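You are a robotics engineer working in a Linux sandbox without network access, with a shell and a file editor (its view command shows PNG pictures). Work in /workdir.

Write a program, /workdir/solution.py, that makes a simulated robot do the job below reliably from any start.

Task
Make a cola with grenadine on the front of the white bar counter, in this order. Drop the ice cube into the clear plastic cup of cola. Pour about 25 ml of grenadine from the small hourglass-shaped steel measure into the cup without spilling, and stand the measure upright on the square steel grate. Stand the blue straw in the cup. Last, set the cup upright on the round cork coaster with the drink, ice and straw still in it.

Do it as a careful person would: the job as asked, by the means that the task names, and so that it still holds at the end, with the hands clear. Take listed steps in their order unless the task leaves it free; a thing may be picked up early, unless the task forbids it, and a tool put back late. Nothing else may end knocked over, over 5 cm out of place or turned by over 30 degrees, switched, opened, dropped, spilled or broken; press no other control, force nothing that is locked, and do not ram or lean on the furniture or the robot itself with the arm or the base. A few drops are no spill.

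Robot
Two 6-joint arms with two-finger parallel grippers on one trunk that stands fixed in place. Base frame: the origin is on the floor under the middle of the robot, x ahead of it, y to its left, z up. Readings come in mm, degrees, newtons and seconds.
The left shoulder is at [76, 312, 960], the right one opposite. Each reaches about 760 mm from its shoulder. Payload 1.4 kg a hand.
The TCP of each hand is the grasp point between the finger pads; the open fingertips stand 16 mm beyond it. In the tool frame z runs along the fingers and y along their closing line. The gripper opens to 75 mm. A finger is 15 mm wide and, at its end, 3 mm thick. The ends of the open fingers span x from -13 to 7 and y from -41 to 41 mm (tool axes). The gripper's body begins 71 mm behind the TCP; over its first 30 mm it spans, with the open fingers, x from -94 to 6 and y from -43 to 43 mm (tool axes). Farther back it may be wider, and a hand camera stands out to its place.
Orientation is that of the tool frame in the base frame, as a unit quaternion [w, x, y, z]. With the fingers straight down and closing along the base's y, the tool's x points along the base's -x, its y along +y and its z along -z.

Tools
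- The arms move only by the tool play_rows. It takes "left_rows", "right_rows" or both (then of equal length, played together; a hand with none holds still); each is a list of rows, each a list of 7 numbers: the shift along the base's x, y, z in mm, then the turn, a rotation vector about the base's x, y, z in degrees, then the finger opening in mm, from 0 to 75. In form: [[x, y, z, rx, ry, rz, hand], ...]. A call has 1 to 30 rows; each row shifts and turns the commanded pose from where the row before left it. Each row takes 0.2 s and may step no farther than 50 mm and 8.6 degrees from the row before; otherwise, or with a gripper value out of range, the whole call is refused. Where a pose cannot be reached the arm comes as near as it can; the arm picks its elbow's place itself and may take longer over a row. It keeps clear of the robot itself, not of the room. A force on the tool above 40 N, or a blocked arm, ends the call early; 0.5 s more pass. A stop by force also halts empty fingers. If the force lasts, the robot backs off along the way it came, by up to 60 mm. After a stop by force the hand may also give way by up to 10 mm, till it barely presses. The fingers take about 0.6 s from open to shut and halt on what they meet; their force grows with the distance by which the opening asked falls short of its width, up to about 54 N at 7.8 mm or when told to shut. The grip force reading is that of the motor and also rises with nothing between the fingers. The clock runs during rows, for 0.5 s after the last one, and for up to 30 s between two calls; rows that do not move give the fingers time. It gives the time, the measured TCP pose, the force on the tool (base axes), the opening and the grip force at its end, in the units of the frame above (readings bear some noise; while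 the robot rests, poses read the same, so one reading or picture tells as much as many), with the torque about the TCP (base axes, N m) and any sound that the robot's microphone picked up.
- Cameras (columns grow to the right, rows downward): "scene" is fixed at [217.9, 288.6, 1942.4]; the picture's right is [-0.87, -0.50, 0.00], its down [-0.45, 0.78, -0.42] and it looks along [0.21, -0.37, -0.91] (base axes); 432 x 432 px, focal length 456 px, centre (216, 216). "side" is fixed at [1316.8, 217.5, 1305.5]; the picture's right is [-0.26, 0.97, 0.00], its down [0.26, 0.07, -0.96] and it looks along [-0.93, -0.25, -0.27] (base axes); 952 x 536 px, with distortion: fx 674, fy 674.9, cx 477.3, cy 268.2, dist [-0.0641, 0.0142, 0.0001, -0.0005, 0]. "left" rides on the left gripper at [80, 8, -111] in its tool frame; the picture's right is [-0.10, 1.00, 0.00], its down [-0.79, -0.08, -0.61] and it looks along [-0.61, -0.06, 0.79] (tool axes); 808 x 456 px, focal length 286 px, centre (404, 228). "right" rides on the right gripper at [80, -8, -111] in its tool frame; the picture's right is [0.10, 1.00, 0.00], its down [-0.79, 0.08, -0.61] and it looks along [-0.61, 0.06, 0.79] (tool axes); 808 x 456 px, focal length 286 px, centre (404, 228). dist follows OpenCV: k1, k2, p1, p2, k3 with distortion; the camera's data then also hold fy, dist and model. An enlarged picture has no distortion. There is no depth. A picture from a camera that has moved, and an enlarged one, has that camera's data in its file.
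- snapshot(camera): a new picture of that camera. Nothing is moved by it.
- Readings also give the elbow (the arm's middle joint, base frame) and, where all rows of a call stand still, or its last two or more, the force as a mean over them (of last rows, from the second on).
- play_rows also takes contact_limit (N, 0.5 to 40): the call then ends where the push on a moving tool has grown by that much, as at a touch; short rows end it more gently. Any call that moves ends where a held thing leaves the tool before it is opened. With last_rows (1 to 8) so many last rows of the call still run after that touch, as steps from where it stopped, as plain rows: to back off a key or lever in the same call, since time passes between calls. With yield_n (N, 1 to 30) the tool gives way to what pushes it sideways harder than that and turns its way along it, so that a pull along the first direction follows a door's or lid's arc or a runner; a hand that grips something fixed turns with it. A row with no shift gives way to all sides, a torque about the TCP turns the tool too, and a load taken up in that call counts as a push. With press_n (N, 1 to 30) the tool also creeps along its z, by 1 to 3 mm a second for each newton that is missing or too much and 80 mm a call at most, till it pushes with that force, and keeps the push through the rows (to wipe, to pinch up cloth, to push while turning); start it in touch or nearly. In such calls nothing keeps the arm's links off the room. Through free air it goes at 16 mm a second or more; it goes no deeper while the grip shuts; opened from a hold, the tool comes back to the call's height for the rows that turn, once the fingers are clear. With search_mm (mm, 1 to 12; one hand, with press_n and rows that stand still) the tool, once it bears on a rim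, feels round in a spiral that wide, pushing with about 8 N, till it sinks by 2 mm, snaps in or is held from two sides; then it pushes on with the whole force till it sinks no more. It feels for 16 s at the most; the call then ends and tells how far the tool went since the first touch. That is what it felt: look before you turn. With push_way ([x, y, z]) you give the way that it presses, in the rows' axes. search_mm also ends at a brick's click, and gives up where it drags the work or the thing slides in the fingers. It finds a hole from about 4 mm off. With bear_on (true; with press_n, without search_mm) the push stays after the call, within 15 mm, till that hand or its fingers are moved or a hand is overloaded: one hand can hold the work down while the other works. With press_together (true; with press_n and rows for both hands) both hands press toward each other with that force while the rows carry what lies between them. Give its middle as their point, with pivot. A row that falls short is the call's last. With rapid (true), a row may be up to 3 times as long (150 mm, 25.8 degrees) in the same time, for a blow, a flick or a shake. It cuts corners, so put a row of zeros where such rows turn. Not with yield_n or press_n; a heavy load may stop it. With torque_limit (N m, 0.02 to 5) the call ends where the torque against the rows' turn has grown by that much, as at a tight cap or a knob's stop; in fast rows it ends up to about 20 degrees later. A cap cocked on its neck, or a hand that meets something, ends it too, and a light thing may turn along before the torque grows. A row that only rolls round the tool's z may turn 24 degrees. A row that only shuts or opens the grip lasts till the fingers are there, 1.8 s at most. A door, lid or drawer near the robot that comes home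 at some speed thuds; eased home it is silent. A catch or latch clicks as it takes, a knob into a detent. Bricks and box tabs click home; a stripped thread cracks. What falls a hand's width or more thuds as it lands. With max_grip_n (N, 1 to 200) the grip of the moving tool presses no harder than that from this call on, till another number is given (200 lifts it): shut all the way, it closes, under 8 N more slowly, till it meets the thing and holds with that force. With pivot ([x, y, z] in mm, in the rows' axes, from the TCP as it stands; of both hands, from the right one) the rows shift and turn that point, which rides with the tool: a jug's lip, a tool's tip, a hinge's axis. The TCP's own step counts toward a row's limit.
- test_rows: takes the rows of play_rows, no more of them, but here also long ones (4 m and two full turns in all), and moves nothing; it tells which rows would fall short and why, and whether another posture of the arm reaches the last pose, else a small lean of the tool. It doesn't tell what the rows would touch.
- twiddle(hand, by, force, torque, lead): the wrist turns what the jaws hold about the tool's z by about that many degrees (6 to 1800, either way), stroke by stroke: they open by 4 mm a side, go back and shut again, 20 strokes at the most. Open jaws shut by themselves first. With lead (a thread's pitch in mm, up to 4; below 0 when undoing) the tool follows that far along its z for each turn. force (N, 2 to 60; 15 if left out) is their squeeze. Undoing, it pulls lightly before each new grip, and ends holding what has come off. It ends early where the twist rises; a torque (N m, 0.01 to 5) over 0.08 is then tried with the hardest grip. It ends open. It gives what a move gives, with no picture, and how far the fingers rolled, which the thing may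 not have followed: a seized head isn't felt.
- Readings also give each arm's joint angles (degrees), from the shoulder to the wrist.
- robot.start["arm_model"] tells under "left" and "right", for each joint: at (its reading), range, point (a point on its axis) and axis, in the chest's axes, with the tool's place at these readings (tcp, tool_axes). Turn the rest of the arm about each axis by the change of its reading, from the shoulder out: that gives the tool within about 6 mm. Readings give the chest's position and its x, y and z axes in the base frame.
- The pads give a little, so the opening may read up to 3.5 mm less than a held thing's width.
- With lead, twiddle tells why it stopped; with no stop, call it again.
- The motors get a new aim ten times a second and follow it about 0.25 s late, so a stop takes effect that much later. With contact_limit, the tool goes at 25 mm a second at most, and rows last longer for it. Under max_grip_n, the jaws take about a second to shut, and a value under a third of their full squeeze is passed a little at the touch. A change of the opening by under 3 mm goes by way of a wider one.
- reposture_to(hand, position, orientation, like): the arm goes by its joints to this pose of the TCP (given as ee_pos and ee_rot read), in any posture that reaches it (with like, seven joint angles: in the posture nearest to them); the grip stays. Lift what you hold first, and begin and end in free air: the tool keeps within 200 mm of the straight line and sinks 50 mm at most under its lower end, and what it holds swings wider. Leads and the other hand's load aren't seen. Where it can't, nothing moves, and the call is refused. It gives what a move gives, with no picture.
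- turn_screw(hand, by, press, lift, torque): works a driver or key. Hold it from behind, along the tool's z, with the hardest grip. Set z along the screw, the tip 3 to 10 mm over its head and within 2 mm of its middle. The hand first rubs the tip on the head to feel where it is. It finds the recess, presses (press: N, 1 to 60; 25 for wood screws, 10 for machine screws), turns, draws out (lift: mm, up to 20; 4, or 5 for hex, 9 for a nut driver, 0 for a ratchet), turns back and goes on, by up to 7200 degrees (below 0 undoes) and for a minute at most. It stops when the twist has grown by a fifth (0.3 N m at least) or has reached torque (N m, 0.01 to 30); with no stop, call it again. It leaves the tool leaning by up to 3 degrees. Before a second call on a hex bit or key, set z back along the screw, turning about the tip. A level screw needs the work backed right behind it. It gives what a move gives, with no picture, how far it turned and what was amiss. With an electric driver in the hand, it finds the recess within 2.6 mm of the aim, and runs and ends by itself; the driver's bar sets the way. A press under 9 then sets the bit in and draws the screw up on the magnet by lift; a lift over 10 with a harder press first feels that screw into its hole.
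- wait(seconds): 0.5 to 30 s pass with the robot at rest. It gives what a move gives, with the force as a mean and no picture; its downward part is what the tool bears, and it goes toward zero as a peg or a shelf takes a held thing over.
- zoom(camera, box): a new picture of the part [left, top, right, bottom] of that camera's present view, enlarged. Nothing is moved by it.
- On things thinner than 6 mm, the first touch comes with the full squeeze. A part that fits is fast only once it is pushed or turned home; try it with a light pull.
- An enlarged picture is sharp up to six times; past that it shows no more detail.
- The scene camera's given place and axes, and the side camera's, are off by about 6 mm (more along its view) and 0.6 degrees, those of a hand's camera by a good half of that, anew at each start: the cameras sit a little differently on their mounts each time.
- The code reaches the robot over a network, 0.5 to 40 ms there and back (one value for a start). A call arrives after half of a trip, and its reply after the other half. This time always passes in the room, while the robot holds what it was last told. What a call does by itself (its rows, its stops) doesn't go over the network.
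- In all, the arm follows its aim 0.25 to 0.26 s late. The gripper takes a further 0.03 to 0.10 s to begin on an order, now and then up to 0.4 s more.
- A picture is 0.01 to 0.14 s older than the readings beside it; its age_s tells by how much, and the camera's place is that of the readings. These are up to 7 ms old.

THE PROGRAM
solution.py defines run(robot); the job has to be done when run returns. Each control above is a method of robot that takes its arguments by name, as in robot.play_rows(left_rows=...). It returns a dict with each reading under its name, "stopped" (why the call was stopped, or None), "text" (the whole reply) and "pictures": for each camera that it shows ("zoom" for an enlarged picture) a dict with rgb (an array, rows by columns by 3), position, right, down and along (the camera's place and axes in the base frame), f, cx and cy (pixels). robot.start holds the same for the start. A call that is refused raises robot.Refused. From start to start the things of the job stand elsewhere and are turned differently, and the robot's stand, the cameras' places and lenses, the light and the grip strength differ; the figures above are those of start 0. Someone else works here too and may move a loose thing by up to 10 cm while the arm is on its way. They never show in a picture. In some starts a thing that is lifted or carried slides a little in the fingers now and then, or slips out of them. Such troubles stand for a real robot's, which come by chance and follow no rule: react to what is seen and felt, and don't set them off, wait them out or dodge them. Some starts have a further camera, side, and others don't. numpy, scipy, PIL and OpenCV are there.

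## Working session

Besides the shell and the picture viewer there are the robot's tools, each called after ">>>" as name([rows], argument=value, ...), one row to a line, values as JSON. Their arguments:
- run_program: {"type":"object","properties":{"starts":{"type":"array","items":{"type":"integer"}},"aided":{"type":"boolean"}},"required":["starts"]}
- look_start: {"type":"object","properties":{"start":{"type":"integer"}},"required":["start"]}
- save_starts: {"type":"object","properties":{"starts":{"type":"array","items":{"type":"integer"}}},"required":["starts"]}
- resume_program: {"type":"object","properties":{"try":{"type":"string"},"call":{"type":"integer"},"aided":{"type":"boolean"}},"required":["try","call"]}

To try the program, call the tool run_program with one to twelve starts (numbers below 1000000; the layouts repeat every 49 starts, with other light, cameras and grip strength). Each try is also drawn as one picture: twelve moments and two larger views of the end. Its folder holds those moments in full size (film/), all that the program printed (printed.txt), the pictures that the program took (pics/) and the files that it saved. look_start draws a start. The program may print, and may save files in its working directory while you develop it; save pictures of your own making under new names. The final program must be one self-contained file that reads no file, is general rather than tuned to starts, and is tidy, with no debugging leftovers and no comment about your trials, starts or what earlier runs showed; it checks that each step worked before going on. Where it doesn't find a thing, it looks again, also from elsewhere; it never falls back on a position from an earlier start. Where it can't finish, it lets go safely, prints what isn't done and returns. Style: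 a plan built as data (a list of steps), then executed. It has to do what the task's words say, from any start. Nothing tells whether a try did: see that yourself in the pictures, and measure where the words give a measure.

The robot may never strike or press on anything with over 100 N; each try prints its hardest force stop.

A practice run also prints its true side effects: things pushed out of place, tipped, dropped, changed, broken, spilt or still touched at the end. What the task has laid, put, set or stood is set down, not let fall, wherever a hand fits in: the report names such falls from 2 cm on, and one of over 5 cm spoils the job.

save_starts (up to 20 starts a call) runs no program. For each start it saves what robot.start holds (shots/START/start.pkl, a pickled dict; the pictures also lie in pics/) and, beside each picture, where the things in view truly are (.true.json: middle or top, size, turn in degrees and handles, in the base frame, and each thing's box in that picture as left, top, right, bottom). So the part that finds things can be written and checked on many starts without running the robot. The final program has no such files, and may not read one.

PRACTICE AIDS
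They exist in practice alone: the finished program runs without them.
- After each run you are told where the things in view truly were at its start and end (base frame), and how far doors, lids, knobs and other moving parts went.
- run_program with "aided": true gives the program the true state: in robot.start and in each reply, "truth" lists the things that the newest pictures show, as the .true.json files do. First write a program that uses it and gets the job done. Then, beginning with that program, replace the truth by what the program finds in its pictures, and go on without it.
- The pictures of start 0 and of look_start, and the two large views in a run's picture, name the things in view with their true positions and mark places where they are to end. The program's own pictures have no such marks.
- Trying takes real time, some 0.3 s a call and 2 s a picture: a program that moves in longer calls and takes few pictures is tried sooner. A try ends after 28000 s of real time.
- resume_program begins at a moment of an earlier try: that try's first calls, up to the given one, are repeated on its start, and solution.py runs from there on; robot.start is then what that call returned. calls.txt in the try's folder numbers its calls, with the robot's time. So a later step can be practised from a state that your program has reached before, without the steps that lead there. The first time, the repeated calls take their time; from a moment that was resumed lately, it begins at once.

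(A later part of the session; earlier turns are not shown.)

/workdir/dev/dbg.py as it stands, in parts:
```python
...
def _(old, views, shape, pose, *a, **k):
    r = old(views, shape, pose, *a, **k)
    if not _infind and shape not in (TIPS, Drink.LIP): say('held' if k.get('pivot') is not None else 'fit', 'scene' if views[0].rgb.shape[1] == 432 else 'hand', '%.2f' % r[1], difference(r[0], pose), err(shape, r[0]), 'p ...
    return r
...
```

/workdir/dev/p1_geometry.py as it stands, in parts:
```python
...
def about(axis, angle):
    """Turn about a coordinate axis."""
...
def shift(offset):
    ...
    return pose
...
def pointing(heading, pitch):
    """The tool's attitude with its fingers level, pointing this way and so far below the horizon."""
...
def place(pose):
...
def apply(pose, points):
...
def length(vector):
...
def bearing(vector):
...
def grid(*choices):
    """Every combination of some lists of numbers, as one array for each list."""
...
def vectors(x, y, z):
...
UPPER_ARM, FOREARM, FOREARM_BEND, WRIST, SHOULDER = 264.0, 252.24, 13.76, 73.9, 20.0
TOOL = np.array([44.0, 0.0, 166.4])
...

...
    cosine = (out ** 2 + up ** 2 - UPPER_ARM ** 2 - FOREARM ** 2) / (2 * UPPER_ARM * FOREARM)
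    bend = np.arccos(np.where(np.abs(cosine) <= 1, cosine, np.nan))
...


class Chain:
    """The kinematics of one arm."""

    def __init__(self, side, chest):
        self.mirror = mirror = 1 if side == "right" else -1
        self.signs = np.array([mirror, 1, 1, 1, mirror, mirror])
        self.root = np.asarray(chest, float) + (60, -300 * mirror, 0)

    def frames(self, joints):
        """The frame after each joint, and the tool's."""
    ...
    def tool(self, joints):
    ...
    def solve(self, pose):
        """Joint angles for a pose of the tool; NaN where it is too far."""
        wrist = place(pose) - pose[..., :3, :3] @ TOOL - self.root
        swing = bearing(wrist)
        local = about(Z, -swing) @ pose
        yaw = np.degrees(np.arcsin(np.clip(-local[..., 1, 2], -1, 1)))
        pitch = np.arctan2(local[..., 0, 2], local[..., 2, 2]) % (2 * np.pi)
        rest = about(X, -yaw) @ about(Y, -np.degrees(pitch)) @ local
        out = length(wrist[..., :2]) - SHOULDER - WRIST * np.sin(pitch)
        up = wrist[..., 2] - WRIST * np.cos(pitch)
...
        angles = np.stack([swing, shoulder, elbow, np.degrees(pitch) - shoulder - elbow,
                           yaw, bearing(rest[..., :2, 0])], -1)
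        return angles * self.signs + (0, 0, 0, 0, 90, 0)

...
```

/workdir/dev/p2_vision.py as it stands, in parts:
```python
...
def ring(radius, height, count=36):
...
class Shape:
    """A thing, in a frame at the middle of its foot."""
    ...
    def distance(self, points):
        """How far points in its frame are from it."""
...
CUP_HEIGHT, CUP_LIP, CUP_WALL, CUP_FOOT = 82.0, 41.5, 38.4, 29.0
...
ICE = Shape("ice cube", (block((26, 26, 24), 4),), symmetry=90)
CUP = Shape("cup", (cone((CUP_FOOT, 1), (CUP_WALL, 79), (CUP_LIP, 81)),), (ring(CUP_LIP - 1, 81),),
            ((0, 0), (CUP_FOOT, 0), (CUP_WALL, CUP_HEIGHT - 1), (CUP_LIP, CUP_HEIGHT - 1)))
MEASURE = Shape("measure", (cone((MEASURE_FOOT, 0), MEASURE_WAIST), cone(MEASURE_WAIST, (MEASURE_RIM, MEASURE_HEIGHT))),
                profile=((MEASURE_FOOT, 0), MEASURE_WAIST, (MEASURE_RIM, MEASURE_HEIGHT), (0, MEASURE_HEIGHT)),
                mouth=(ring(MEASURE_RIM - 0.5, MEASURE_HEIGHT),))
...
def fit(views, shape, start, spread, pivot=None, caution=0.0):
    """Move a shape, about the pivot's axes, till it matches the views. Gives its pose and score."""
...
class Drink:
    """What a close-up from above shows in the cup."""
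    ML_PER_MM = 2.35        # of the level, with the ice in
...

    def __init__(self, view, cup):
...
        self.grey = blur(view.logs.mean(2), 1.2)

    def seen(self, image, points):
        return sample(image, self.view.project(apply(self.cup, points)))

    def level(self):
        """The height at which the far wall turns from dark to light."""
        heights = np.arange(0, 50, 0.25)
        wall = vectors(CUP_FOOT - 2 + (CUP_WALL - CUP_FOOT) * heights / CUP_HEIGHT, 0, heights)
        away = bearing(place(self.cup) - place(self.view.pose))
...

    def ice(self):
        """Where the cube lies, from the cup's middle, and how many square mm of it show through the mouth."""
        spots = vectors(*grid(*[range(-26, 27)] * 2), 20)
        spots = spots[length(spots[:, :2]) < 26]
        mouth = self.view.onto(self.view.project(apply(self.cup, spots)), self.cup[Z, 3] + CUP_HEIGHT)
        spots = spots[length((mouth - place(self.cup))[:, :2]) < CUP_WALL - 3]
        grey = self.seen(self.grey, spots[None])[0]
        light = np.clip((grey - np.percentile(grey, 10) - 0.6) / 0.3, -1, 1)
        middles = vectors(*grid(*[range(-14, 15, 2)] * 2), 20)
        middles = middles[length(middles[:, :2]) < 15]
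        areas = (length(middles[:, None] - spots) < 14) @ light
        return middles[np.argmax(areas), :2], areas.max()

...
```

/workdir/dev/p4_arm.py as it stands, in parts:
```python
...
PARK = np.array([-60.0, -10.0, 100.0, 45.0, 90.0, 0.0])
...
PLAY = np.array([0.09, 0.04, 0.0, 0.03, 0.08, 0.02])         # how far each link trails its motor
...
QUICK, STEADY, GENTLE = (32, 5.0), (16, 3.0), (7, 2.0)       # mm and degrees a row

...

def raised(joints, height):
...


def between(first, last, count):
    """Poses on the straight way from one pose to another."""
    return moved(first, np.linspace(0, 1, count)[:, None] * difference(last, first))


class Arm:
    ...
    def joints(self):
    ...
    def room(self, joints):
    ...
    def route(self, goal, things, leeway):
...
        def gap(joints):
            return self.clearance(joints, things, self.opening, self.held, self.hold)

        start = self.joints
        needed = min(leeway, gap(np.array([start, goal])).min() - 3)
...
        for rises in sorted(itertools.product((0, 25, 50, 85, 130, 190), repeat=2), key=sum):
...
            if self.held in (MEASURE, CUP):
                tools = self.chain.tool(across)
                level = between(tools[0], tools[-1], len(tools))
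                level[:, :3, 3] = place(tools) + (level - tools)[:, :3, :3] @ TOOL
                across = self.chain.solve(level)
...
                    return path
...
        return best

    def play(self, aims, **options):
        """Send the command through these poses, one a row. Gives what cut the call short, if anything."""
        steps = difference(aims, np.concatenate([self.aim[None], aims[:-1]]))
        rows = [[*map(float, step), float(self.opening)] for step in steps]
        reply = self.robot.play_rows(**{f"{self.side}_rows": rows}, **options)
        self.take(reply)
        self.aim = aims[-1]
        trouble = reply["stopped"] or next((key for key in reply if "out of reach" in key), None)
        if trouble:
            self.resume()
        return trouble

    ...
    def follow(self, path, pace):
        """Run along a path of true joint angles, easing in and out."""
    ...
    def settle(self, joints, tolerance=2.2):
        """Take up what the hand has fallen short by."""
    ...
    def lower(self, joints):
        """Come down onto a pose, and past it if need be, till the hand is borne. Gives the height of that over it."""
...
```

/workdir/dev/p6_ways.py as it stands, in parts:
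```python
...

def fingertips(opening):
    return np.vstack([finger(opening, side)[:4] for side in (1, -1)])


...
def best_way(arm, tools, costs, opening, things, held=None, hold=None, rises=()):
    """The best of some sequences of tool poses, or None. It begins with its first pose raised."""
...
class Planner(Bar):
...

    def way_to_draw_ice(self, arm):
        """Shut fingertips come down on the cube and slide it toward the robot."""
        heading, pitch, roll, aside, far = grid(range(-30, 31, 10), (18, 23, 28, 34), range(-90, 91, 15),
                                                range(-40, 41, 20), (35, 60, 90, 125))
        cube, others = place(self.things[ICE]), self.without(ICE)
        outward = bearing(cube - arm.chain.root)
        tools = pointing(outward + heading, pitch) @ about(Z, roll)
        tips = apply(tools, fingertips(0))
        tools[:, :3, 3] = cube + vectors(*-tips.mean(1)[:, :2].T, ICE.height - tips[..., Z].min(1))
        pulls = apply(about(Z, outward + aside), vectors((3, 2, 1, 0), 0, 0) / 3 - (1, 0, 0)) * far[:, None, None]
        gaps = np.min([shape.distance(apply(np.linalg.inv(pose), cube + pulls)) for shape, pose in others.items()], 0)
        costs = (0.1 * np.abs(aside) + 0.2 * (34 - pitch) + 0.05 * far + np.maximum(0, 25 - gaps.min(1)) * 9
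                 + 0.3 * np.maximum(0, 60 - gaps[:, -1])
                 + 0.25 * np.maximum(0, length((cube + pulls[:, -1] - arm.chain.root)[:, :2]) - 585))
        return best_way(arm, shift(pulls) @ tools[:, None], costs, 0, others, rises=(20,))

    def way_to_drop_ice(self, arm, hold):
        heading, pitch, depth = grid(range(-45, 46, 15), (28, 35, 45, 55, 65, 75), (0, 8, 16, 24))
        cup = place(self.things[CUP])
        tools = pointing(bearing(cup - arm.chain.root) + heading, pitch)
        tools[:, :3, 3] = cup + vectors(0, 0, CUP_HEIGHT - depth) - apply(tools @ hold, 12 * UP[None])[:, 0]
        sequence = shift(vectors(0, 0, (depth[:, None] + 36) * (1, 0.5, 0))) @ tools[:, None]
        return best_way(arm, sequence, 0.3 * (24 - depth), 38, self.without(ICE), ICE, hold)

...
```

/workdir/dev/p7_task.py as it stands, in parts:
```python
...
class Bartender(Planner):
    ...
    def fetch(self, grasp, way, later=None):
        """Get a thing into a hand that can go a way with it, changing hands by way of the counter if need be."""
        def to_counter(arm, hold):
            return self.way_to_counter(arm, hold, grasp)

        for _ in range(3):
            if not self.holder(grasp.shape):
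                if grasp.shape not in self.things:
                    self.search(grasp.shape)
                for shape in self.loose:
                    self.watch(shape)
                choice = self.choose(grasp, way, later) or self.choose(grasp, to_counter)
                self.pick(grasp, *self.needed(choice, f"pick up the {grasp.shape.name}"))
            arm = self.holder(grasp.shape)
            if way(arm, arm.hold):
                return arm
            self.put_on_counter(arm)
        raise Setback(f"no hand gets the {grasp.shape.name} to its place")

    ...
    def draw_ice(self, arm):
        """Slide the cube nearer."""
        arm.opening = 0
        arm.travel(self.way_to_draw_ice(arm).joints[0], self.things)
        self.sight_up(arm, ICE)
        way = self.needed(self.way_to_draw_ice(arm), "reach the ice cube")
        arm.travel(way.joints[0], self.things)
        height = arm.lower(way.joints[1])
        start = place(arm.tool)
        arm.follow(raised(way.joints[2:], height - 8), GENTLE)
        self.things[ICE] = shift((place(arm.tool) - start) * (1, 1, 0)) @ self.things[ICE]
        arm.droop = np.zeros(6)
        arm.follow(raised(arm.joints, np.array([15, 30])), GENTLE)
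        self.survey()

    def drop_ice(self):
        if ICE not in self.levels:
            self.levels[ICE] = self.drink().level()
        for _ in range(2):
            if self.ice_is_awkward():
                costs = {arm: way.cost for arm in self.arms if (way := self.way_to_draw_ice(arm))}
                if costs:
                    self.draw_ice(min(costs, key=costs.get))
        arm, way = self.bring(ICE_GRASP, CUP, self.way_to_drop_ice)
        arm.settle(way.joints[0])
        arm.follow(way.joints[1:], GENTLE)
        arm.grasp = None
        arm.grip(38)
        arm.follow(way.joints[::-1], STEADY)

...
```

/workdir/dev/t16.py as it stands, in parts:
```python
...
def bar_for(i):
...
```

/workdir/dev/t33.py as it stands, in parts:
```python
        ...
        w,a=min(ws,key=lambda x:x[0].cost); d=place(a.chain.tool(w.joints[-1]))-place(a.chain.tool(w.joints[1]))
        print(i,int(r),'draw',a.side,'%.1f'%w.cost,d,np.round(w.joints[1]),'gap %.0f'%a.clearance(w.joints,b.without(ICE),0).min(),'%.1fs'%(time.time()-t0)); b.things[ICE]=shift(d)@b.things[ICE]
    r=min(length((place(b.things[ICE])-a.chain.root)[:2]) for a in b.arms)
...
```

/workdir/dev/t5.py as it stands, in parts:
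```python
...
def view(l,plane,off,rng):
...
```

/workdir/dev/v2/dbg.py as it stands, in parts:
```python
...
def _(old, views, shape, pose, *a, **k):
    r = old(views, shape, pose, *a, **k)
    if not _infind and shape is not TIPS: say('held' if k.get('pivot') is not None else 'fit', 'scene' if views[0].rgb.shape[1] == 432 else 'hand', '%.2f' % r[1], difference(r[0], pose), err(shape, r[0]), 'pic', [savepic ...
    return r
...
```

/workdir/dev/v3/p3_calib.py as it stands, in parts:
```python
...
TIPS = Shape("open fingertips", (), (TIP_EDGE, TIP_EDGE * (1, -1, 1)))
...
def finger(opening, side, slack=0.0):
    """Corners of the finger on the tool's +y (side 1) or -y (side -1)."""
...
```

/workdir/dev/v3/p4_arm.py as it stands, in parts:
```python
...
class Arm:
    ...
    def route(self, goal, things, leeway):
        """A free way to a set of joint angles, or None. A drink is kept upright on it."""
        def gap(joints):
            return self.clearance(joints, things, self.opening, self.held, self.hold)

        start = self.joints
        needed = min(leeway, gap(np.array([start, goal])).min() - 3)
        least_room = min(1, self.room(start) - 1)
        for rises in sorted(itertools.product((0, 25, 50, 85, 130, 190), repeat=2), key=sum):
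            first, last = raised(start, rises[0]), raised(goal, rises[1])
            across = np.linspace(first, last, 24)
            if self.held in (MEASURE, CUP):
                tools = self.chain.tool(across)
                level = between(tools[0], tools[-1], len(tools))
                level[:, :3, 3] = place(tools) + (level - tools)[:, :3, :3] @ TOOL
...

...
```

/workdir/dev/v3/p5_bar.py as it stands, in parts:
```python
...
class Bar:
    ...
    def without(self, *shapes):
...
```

View /workdir/dev/a.png

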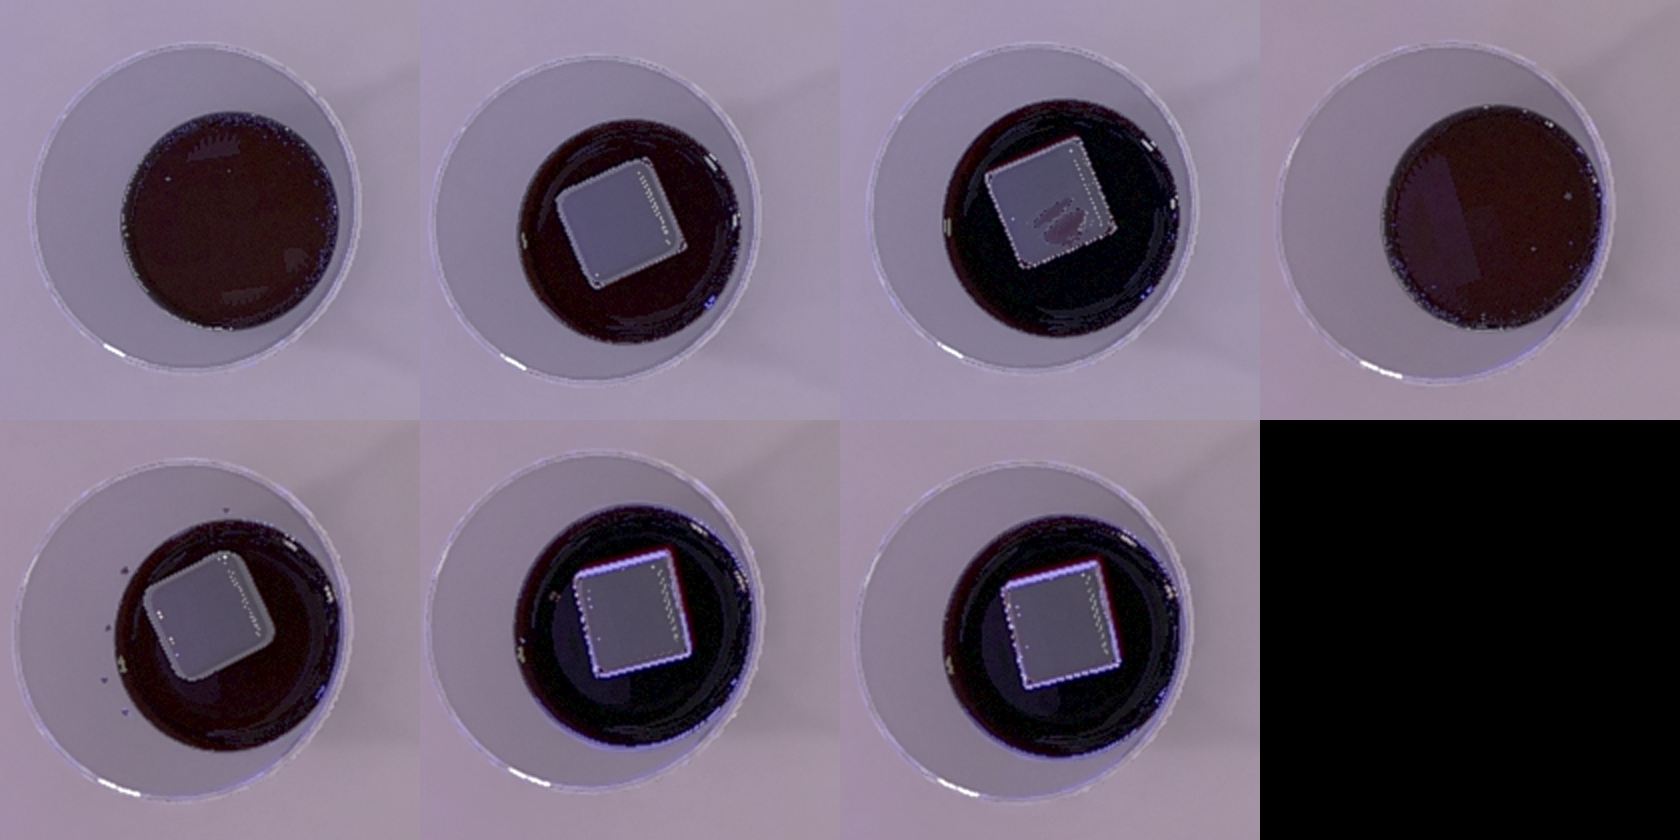

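```bash
cd /workdir/dev; python - <<'E'
s=open('p2_vision.py').read()
old=s[s.index("    def level(self):"):s.index("    def ice(self):")]
new='''    def level(self):
        """The height at which the far wall turns from dark to light."""
        heights = np.arange(0, 50, 0.25)
        wall = vectors(CUP_FOOT - 2 + (CUP_WALL - CUP_FOOT) * heights / CUP_HEIGHT, 0, heights)
        away = bearing(place(self.cup) - place(self.view.pose))
        profile = np.median(np.exp(self.seen(self.grey, apply(about(Z, away + np.arange(-70, 71, 4)), wall))), 0)
        return heights[np.argmax(profile > (profile[:8].mean() + profile[-20:].mean()) / 2)]

'''
s=s.replace(old,new)
s=s.replace('''    ML_PER_MM = 2.35        # of the level, with the ice in

    def __init__(self, view, cup):
        self.view, self.cup = view, shift(place(cup))
''','''    ML_PER_MM = 2.35        # of the level, with the ice in
    LIP = Shape("cup's lip", (), (ring(CUP_LIP, CUP_HEIGHT - 1, 72),))

    def __init__(self, view, cup):
        self.view, self.cup = view, fit([view], self.LIP, shift(place(cup)), (0.7, 0.7, 0, 0, 0, 0))[0]
''')
open('p2_vision.py','w').write(s)

s=open('dbg.py').read()
s=s.replace("if not _infind and shape is not TIPS:","if not _infind and shape not in (TIPS, Drink.LIP):")
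open('dbg.py','w').write(s)

s=open('p4_arm.py').read()
old=s[s.index("def raised(joints, height):"):s.index("def between(")]
new='''def raised(joints, height):
    """Move the hand straight up by so many mm. An arm that is nearly stretched swings up instead."""
    shoulder, bend = np.radians(joints[..., 1]), np.radians(joints[..., 2] - FOREARM_BEND)
    out = UPPER_ARM * np.sin(shoulder) + FOREARM * np.sin(shoulder + bend)
    up = UPPER_ARM * np.cos(shoulder) + FOREARM * np.cos(shoulder + bend)
    longest = np.maximum(np.hypot(out, up), STRETCHED)
    out = np.minimum(out, np.sqrt(np.maximum(longest ** 2 - (up + height) ** 2, 0)))
    turns = np.subtract(reach_for(out, up + height), np.degrees([shoulder + 0 * out, bend + 0 * out]))
    return joints + np.moveaxis(turns, 0, -1) @ np.array([(0, 1, 0, -1, 0, 0), (0, 0, 1, -1, 0, 0)])


'''
s=s.replace(old,new)
s=s.replace("QUICK, STEADY, GENTLE =","STRETCHED = 470.0                                            # from the shoulder to the wrist\nQUICK, STEADY, GENTLE =")
old=s[s.index("        least_room = min(1, self.room(start) - 1)"):s.index("    def play(self")]
new='''        least_room, best, widest = min(1, self.room(start) - 1), None, min(0, needed)
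        for rises in sorted(itertools.product((0, 25, 50, 85, 130, 190), repeat=2), key=sum):
            first, last = raised(start, np.linspace(0, rises[0], 6)), raised(goal, np.linspace(rises[1], 0, 6))
            across = np.linspace(first[-1], last[0], 24)
            if self.held in (MEASURE, CUP):
                tools = self.chain.tool(across)
                level = between(tools[0], tools[-1], len(tools))
                level[:, :3, 3] = place(tools) + (level - tools)[:, :3, :3] @ TOOL
                across = self.chain.solve(level)
            path = np.vstack([first, across, last])
            if self.room(path).min() > least_room and (narrowest := gap(path).min()) >= widest:
                if narrowest >= needed:
                    return path
                best, widest = path, narrowest + 1
        return best

'''
s=s.replace(old,new)
s=s.replace('''"""A free way to a set of joint angles, or None. A drink is kept upright on it."""''','''"""A way to a set of joint angles with that leeway, else the freest, or None. A drink stays upright."""''')
open('p4_arm.py','w').write(s)

s=open('p1_geometry.py').read()
old=s[s.index("        cosine = (out ** 2 + up ** 2"):s.index("        angles = np.stack([swing")]
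new='''        shoulder, bend = reach_for(out, up)
        elbow = bend + FOREARM_BEND
'''
s=s.replace(old,new)
s=s.replace('''class Chain:
''','''def reach_for(out, up):
    """The shoulder's angle and the elbow's bend that bring the wrist to a point; NaN where it is too far."""
    cosine = (out ** 2 + up ** 2 - UPPER_ARM ** 2 - FOREARM ** 2) / (2 * UPPER_ARM * FOREARM)
    bend = np.arccos(np.where(np.abs(cosine) <= 1, cosine, np.nan))
    lag = np.arctan2(FOREARM * np.sin(bend), UPPER_ARM + FOREARM * np.cos(bend))
    return np.degrees(np.arctan2(out, up) - lag), np.degrees(bend)


class Chain:
''')
open('p1_geometry.py','w').write(s)
E
cat > t38.py <<'E'
from t16 import *
b=bar_for(0); a=b.arms[0]
for q in ([12,63,36,30,105,12],[0,26,72,52,90,0],[0,0,120,40,90,0],[10,45,66,27,87,0],list(PARK)):
    q=np.array(q,float); r=raised(q,np.array([-26,-10,0,10,30,85,190.])); print(q,'\n',(place(a.chain.tool(r))-place(a.chain.tool(q))).round().tolist(),a.room(r))
print(raised(np.zeros((5,1,6))+PARK,np.array([20.,3])).shape, raised(np.zeros((5,1,6))+PARK,np.array([])).shape, raised(PARK,7).shape, raised(np.zeros((4,6))+PARK,7).shape)
E
python t38.py; grep -n "def route" -A24 p4_arm.py
```

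```text
[ 12.  63.  36.  30. 105.  12.] 
 [[0.0, 0.0, -26.0], [0.0, 0.0, -10.0], [0.0, 0.0, -0.0], [-3.0, 1.0, 10.0], [-9.0, 2.0, 30.0], [-32.0, 7.0, 85.0], [-101.0, 21.0, 190.0]] [16.87 13.15 10.24 10.24 10.24 10.24 10.24]
[ 0. 26. 72. 52. 90.  0.] 
 [[0.0, 0.0, -26.0], [0.0, 0.0, -10.0], [0.0, 0.0, -0.0], [0.0, 0.0, 10.0], [0.0, 0.0, 30.0], [-50.0, 0.0, 85.0], [-240.0, 0.0, 190.0]] [42.06 38.37 36.   33.57 28.45 19.1  -7.56]
[  0.   0. 120.  40.  90.   0.] 
 [[-0.0, 0.0, -26.0], [0.0, 0.0, -10.0], [0.0, 0.0, 0.0], [0.0, 0.0, 10.0], [0.0, 0.0, 30.0], [-0.0, 0.0, 85.0], [0.0, 0.0, 190.0]] [50.75 50.38 48.   45.64 40.99 28.43  3.29]
[10. 45. 66. 27. 87.  0.] 
 [[0.0, -0.0, -26.0], [0.0, 0.0, -10.0], [0.0, 0.0, 0.0], [0.0, -0.0, 10.0], [-5.0, 1.0, 30.0], [-32.0, 6.0, 85.0], [-116.0, 20.0, 190.0]] [44.15 41.85 40.24 38.48 36.88 36.88 31.59]
[-60. -10. 100.  45.  90.   0.] 
 [[0.0, 0.0, -26.0], [0.0, 0.0, -10.0], [0.0, 0.0, 0.0], [-0.0, -0.0, 10.0], [-0.0, 0.0, 30.0], [0.0, 0.0, 85.0], [-100.0, -172.0, 190.0]] [ 48.81  45.24  43.    40.75  36.2   22.73 -24.1 ]
(5, 2, 6) (5, 0, 6) (6,) (4, 6)
110:    def route(self, goal, things, leeway):
111-        """A way to a set of joint angles with that leeway, else the freest, or None. A drink stays upright."""
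112-        def gap(joints):
113-            return self.clearance(joints, things, self.opening, self.held, self.hold)
114-
115-        start = self.joints
116-        needed = min(leeway, gap(np.array([start, goal])).min() - 3)
117-        least_room, best, widest = min(1, self.room(start) - 1), None, min(0, needed)
118-        for rises in sorted(itertools.product((0, 25, 50, 85, 130, 190), repeat=2), key=sum):
119-            first, last = raised(start, np.linspace(0, rises[0], 6)), raised(goal, np.linspace(rises[1], 0, 6))
120-            across = np.linspace(first[-1], last[0], 24)
121-            if self.held in (MEASURE, CUP):
122-                tools = self.chain.tool(across)
123-                level = between(tools[0], tools[-1], len(tools))
124-                level[:, :3, 3] = place(tools) + (level - tools)[:, :3, :3] @ TOOL
125-                across = self.chain.solve(level)
126-            path = np.vstack([first, across, last])
127-            if self.room(path).min() > least_room and (narrowest := gap(path).min()) >= widest:
128-                if narrowest >= needed:
129-                    return path
130-                best, widest = path, narrowest + 1
131-        return best
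132-
133-    def play(self, aims, **options):
134-        """Send the command through these poses, one a row. Gives what cut the call short, if anything."""
```

```bash
cd /workdir/dev; python - <<'E'
s=open('p4_arm.py').read()
old=s[s.index("        start = self.joints\n        needed"):s.index("        for rises in sorted")]
new='''        start, best, widest = self.joints, None, -leeway
        ends, spots = gap(np.array([start, goal])) - 3, place(self.chain.tool([start, goal]))
'''
s=s.replace(old,new)
old=s[s.index("            if self.room(path).min() > least_room"):s.index("        return best\n")]
new='''            if self.room(path).min() > min(1, self.room(start) - 1):
                gaps, away = gap(path), length(place(self.chain.tool(path))[:, None] - spots)
                margin = (gaps - np.minimum(leeway, (ends + 0.15 * away).min(1))).min()
                if margin >= 0:
                    return path
                if margin > widest and gaps.min() > min(0, *ends):
                    best, widest = path, margin + 1
'''
s=s.replace(old,new)
open('p4_arm.py','w').write(s)

s=open('p6_ways.py').read()
old=s[s.index("    def way_to_draw_ice"):s.index("    def way_to_drop_ice")]
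new='''    def way_to_draw_ice(self, arm):
        """Shut fingertips hook over the cube's far edge and slide it nearer. The steeper they are, the better."""
        heading, pitch, roll, past, aside, far = grid(range(-30, 31, 6), (15, 18, 21, 24, 28, 32, 36, 42), (-90, -65, 0, 65, 90),
                                                      (14, 18, 22), (-30, -15, 0, 15, 30), (35, 60, 90, 125))
        cube, others = place(self.things[ICE]), self.without(ICE)
        facing = about(Z, bearing(cube - arm.chain.root) + heading)
        tools = facing @ pointing(0, pitch) @ about(Z, roll)
        tips, behind = (apply(tools, fingertips(0, section)) for section in (0, 1))
        slope = np.maximum(0, behind[..., Z].min(1) - tips[..., Z].min(1)) / 12
        tools[:, :3, 3] = (cube + past[:, None] * facing[:, :3, X]
                           + vectors(*-tips.mean(1)[:, :2].T, ICE.height - 4 - tips[..., Z].min(1)))
        pulls = apply(facing @ about(Z, aside), vectors((0, 1, 2, 3), 0, 0) / -3) * far[:, None, None]
        gaps = np.min([shape.distance(apply(np.linalg.inv(pose), cube + pulls)) for shape, pose in others.items()], 0)
        left = length((cube + pulls[:, -1] - arm.chain.root)[:, :2])
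        costs = (2 / (slope + 0.03) + 0.15 * (22 - past) ** 2 + 0.2 * np.abs(aside) + 0.05 * far
                 + 0.25 * np.maximum(0, left - 585) + np.maximum(0, 60 - gaps[:, -1]) ** 2 / 40)
        clear = gaps.min(1) > 25
        return best_way(arm, (shift(pulls) @ tools[:, None])[clear], costs[clear], 0, others, rises=(20,))

'''
s=s.replace(old,new)
s=s.replace('''def fingertips(opening):
    return np.vstack([finger(opening, side)[:4] for side in (1, -1)])''','''def fingertips(opening, section=0):
    """Corners of both fingers at their ends, or at a section farther back."""
    return np.vstack([finger(opening, side)[4 * section:4 * section + 4] for side in (1, -1)])''')
open('p6_ways.py','w').write(s)

s=open('p7_task.py').read()
old=s[s.index("        height = arm.lower(way.joints[1])"):s.index("        self.things[ICE] = shift((place(arm.tool) - start)")]
new='''        arm.settle(way.joints[0])
        start = place(arm.tool)
        arm.follow(raised(way.joints[1:], -14), GENTLE)
'''
s=s.replace(old,new)
open('p7_task.py','w').write(s)
E
sed -i "s/np.round(w.joints\[1\]),'gap/np.round(w.joints[1]),'pitch %.0f'%np.degrees(np.arcsin(-a.chain.tool(w.joints[1])[2,2])),'past %.0f'%length((apply(a.chain.tool(w.joints[1]),np.array([[1.,0,16]]))[0]-place(b.things[ICE]))[:2]),'gap/" t33.py; time python t33.py
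```

```text
16 650 draw left 13.6 [-113.89   51.52    0.  ] [ 5. 59. 45. 30. 76. 77.] pitch 42 past 22 gap 13 0.4s
16 528 left pitch 54 [-4.7   0.   20.06] skew -0 cost 2 [  4.  43.  62.  51.  63. -45.] gap 14 True
24 723 draw left 45.9 [-124.04   15.46   -0.  ] [  19.   69.   34.   20.   75. -100.] pitch 32 past 18 gap 1 1.1s
24 602 left pitch 46 [-5.56  0.   24.37] skew -0 cost 2 [ 26.  52.  50.  40. 113.  26.] gap 11 True
33 701 draw left 26.3 [-124.28  -13.39    0.  ] [ 13.  64.  45.  14.  94. -88.] pitch 32 past 22 gap 5 0.9s
33 581 draw left 14.6 [-33.29 -10.79  -0.  ] [ 17.  46.  60.  32. 115.  25.] pitch 42 past 22 gap 6 0.6s
33 551 left pitch 36 [-6.47  0.   18.07] skew -0 cost 17 [ 24.  38.  79.  23. 131.  38.] gap 2 True
34 654 left pitch 40 [-6.13  0.   23.65] skew -21 cost 9 [-4. 58. 44. 29. 81. -7.] gap 9 True
38 645 draw right 13.3 [-47.51 -36.65  -0.  ] [12. 62. 39. 34. 71. 72.] pitch 42 past 22 gap 12 1.2s
38 588 draw right 9.3 [-23.49 -25.95   0.  ] [ 9. 52. 53. 34. 62. 36.] pitch 42 past 22 gap 19 0.9s
38 558 right pitch 40 [-6.13  0.   18.65] skew 7 cost 4 [  6.  48.  58.  46.  47. -52.] gap 12 True
39 753 draw right 63.9 [-26.59 -22.76   0.  ] [ 22.  75.  35.  -1.  73. -96.] pitch 18 past 22 gap 9 0.6s
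39 720 draw right 36.3 [-69.25 -57.48  -0.  ] [  22.   67.   38.   19.   75. -100.] pitch 32 past 18 gap 7 1.8s
39 635 right pitch 40 [-6.13  0.   18.65] skew -7 cost 16 [20. 50. 59. 21. 94.  3.] gap 1 True
46 704 draw left 42.2 [-64.18  63.09   0.  ] [17. 65. 38. 23. 92. 92.] pitch 36 past 18 gap 3 3.2s
46 623 draw left 6.8 [-30.57  17.05   0.  ] [15. 55. 44. 33. 80. -9.] pitch 42 past 22 gap 12 1.7s
46 589 left pitch 40 [-6.13  0.   18.65] skew 7 cost 5 [  7.  60.  37.  55.  47. -51.] gap 13 True
48 619 draw left 9.9 [-36.21  47.84  -0.  ] [13. 62. 38. 39. 61. 61.] pitch 42 past 22 gap 18 0.5s
48 568 left pitch 40 [-6.13  0.   18.65] skew 14 cost 5 [ 10.  54.  48.  52.  46. -55.] gap 11 True
real	0m30.842s
user	0m29.713s
sys	0m0.899s
```

```bash
cd /workdir/dev; python - <<'E'
s=open('p6_ways.py').read()
old=s[s.index("        costs = (2 / (slope + 0.03)"):s.index("        clear = gaps.min(1) > 25")]
new='''        costs = (1 / (slope + 0.03) + 0.08 * (22 - past) ** 2 + 0.1 * np.abs(aside) + 0.02 * far
                 + 0.12 * np.maximum(0, left - 570) + np.maximum(0, 60 - gaps[:, -1]) ** 2 / 80)
'''
s=s.replace(old,new)
open('p6_ways.py','w').write(s)
s=open('p7_task.py').read()
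s=s.replace("        for _ in range(2):\n            if self.ice_is_awkward","        for _ in range(3):\n            if self.ice_is_awkward")
open('p7_task.py','w').write(s)
E
sed -i 's/range(2):/range(3):/' t33.py; python t33.py; ./build.sh dev x1.py
```

```text
16 650 draw left 7.5 [-113.89   51.52    0.  ] [ 5. 59. 45. 30. 76. 77.] pitch 42 past 22 gap 13 0.4s
16 528 left pitch 54 [-4.7   0.   20.06] skew -0 cost 2 [  4.  43.  62.  51.  63. -45.] gap 14 True
24 723 draw left 33.1 [-120.1    34.67    0.  ] [ 21.  67.  38.  17.  81. -96.] pitch 32 past 14 gap 2 2.2s
24 599 left pitch 40 [-6.13  0.   18.65] skew 14 cost 8 [ 27.  52.  53.  37. 126.  37.] gap 9 True
33 701 draw left 17.5 [-59.93   2.98  -0.  ] [ 15.  67.  38.  18. 100. -84.] pitch 32 past 22 gap 9 1.1s
33 641 draw left 7.4 [-78.26 -44.44  -0.  ] [ 14.  58.  42.  29. 112.  17.] pitch 36 past 22 gap 12 0.4s
33 574 draw left 3.5 [-34.95  -1.79  -0.  ] [ 18.  41.  70.  24. 105.  14.] pitch 42 past 22 gap 14 0.3s
33 541 left pitch 40 [-6.13  0.   18.65] skew -0 cost 3 [ 25.  39.  75.  32. 129.  43.] gap 10 True
34 654 left pitch 40 [-6.13  0.   23.65] skew -21 cost 9 [-4. 58. 44. 29. 81. -7.] gap 9 True
38 645 draw right 7.9 [-61.78 -65.45  -0.  ] [13. 57. 48. 28. 76. 77.] pitch 42 past 22 gap 14 1.8s
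38 566 right pitch 40 [-6.13  0.   18.65] skew 0 cost 3 [  7.  46.  63.  38.  50. -44.] gap 10 True
39 753 draw right 37.2 [-26.59 -22.76   0.  ] [ 22.  75.  35.  -1.  73. -96.] pitch 18 past 22 gap 9 0.7s
39 720 draw right 23.6 [-69.25 -57.48  -0.  ] [  22.   67.   38.   19.   75. -100.] pitch 32 past 18 gap 7 2.2s
39 635 draw right 4.9 [-89.98  -1.87   0.  ] [ 22.  53.  51.  23. 107.  13.] pitch 36 past 22 gap 13 3.0s
39 550 right pitch 40 [-6.13  0.   18.65] skew -0 cost 1 [22. 30. 93.  7. 90.  0.] gap 13 True
46 704 draw left 29.2 [-79.49  96.47  -0.  ] [16. 66. 37. 24. 86. 87.] pitch 36 past 14 gap 5 4.3s
46 599 left pitch 40 [-6.13  0.   18.65] skew 14 cost 5 [  6.  58.  41.  48.  50. -45.] gap 11 True
48 619 draw left 5.8 [-61.52  65.69  -0.  ] [15. 60. 39. 38. 67. 42.] pitch 42 past 22 gap 16 0.7s
48 538 left pitch 46 [-5.56  0.   19.37] skew 14 cost 5 [ 10.  48.  55.  55.  51. -58.] gap 11 True
1783 ../solution.py
```

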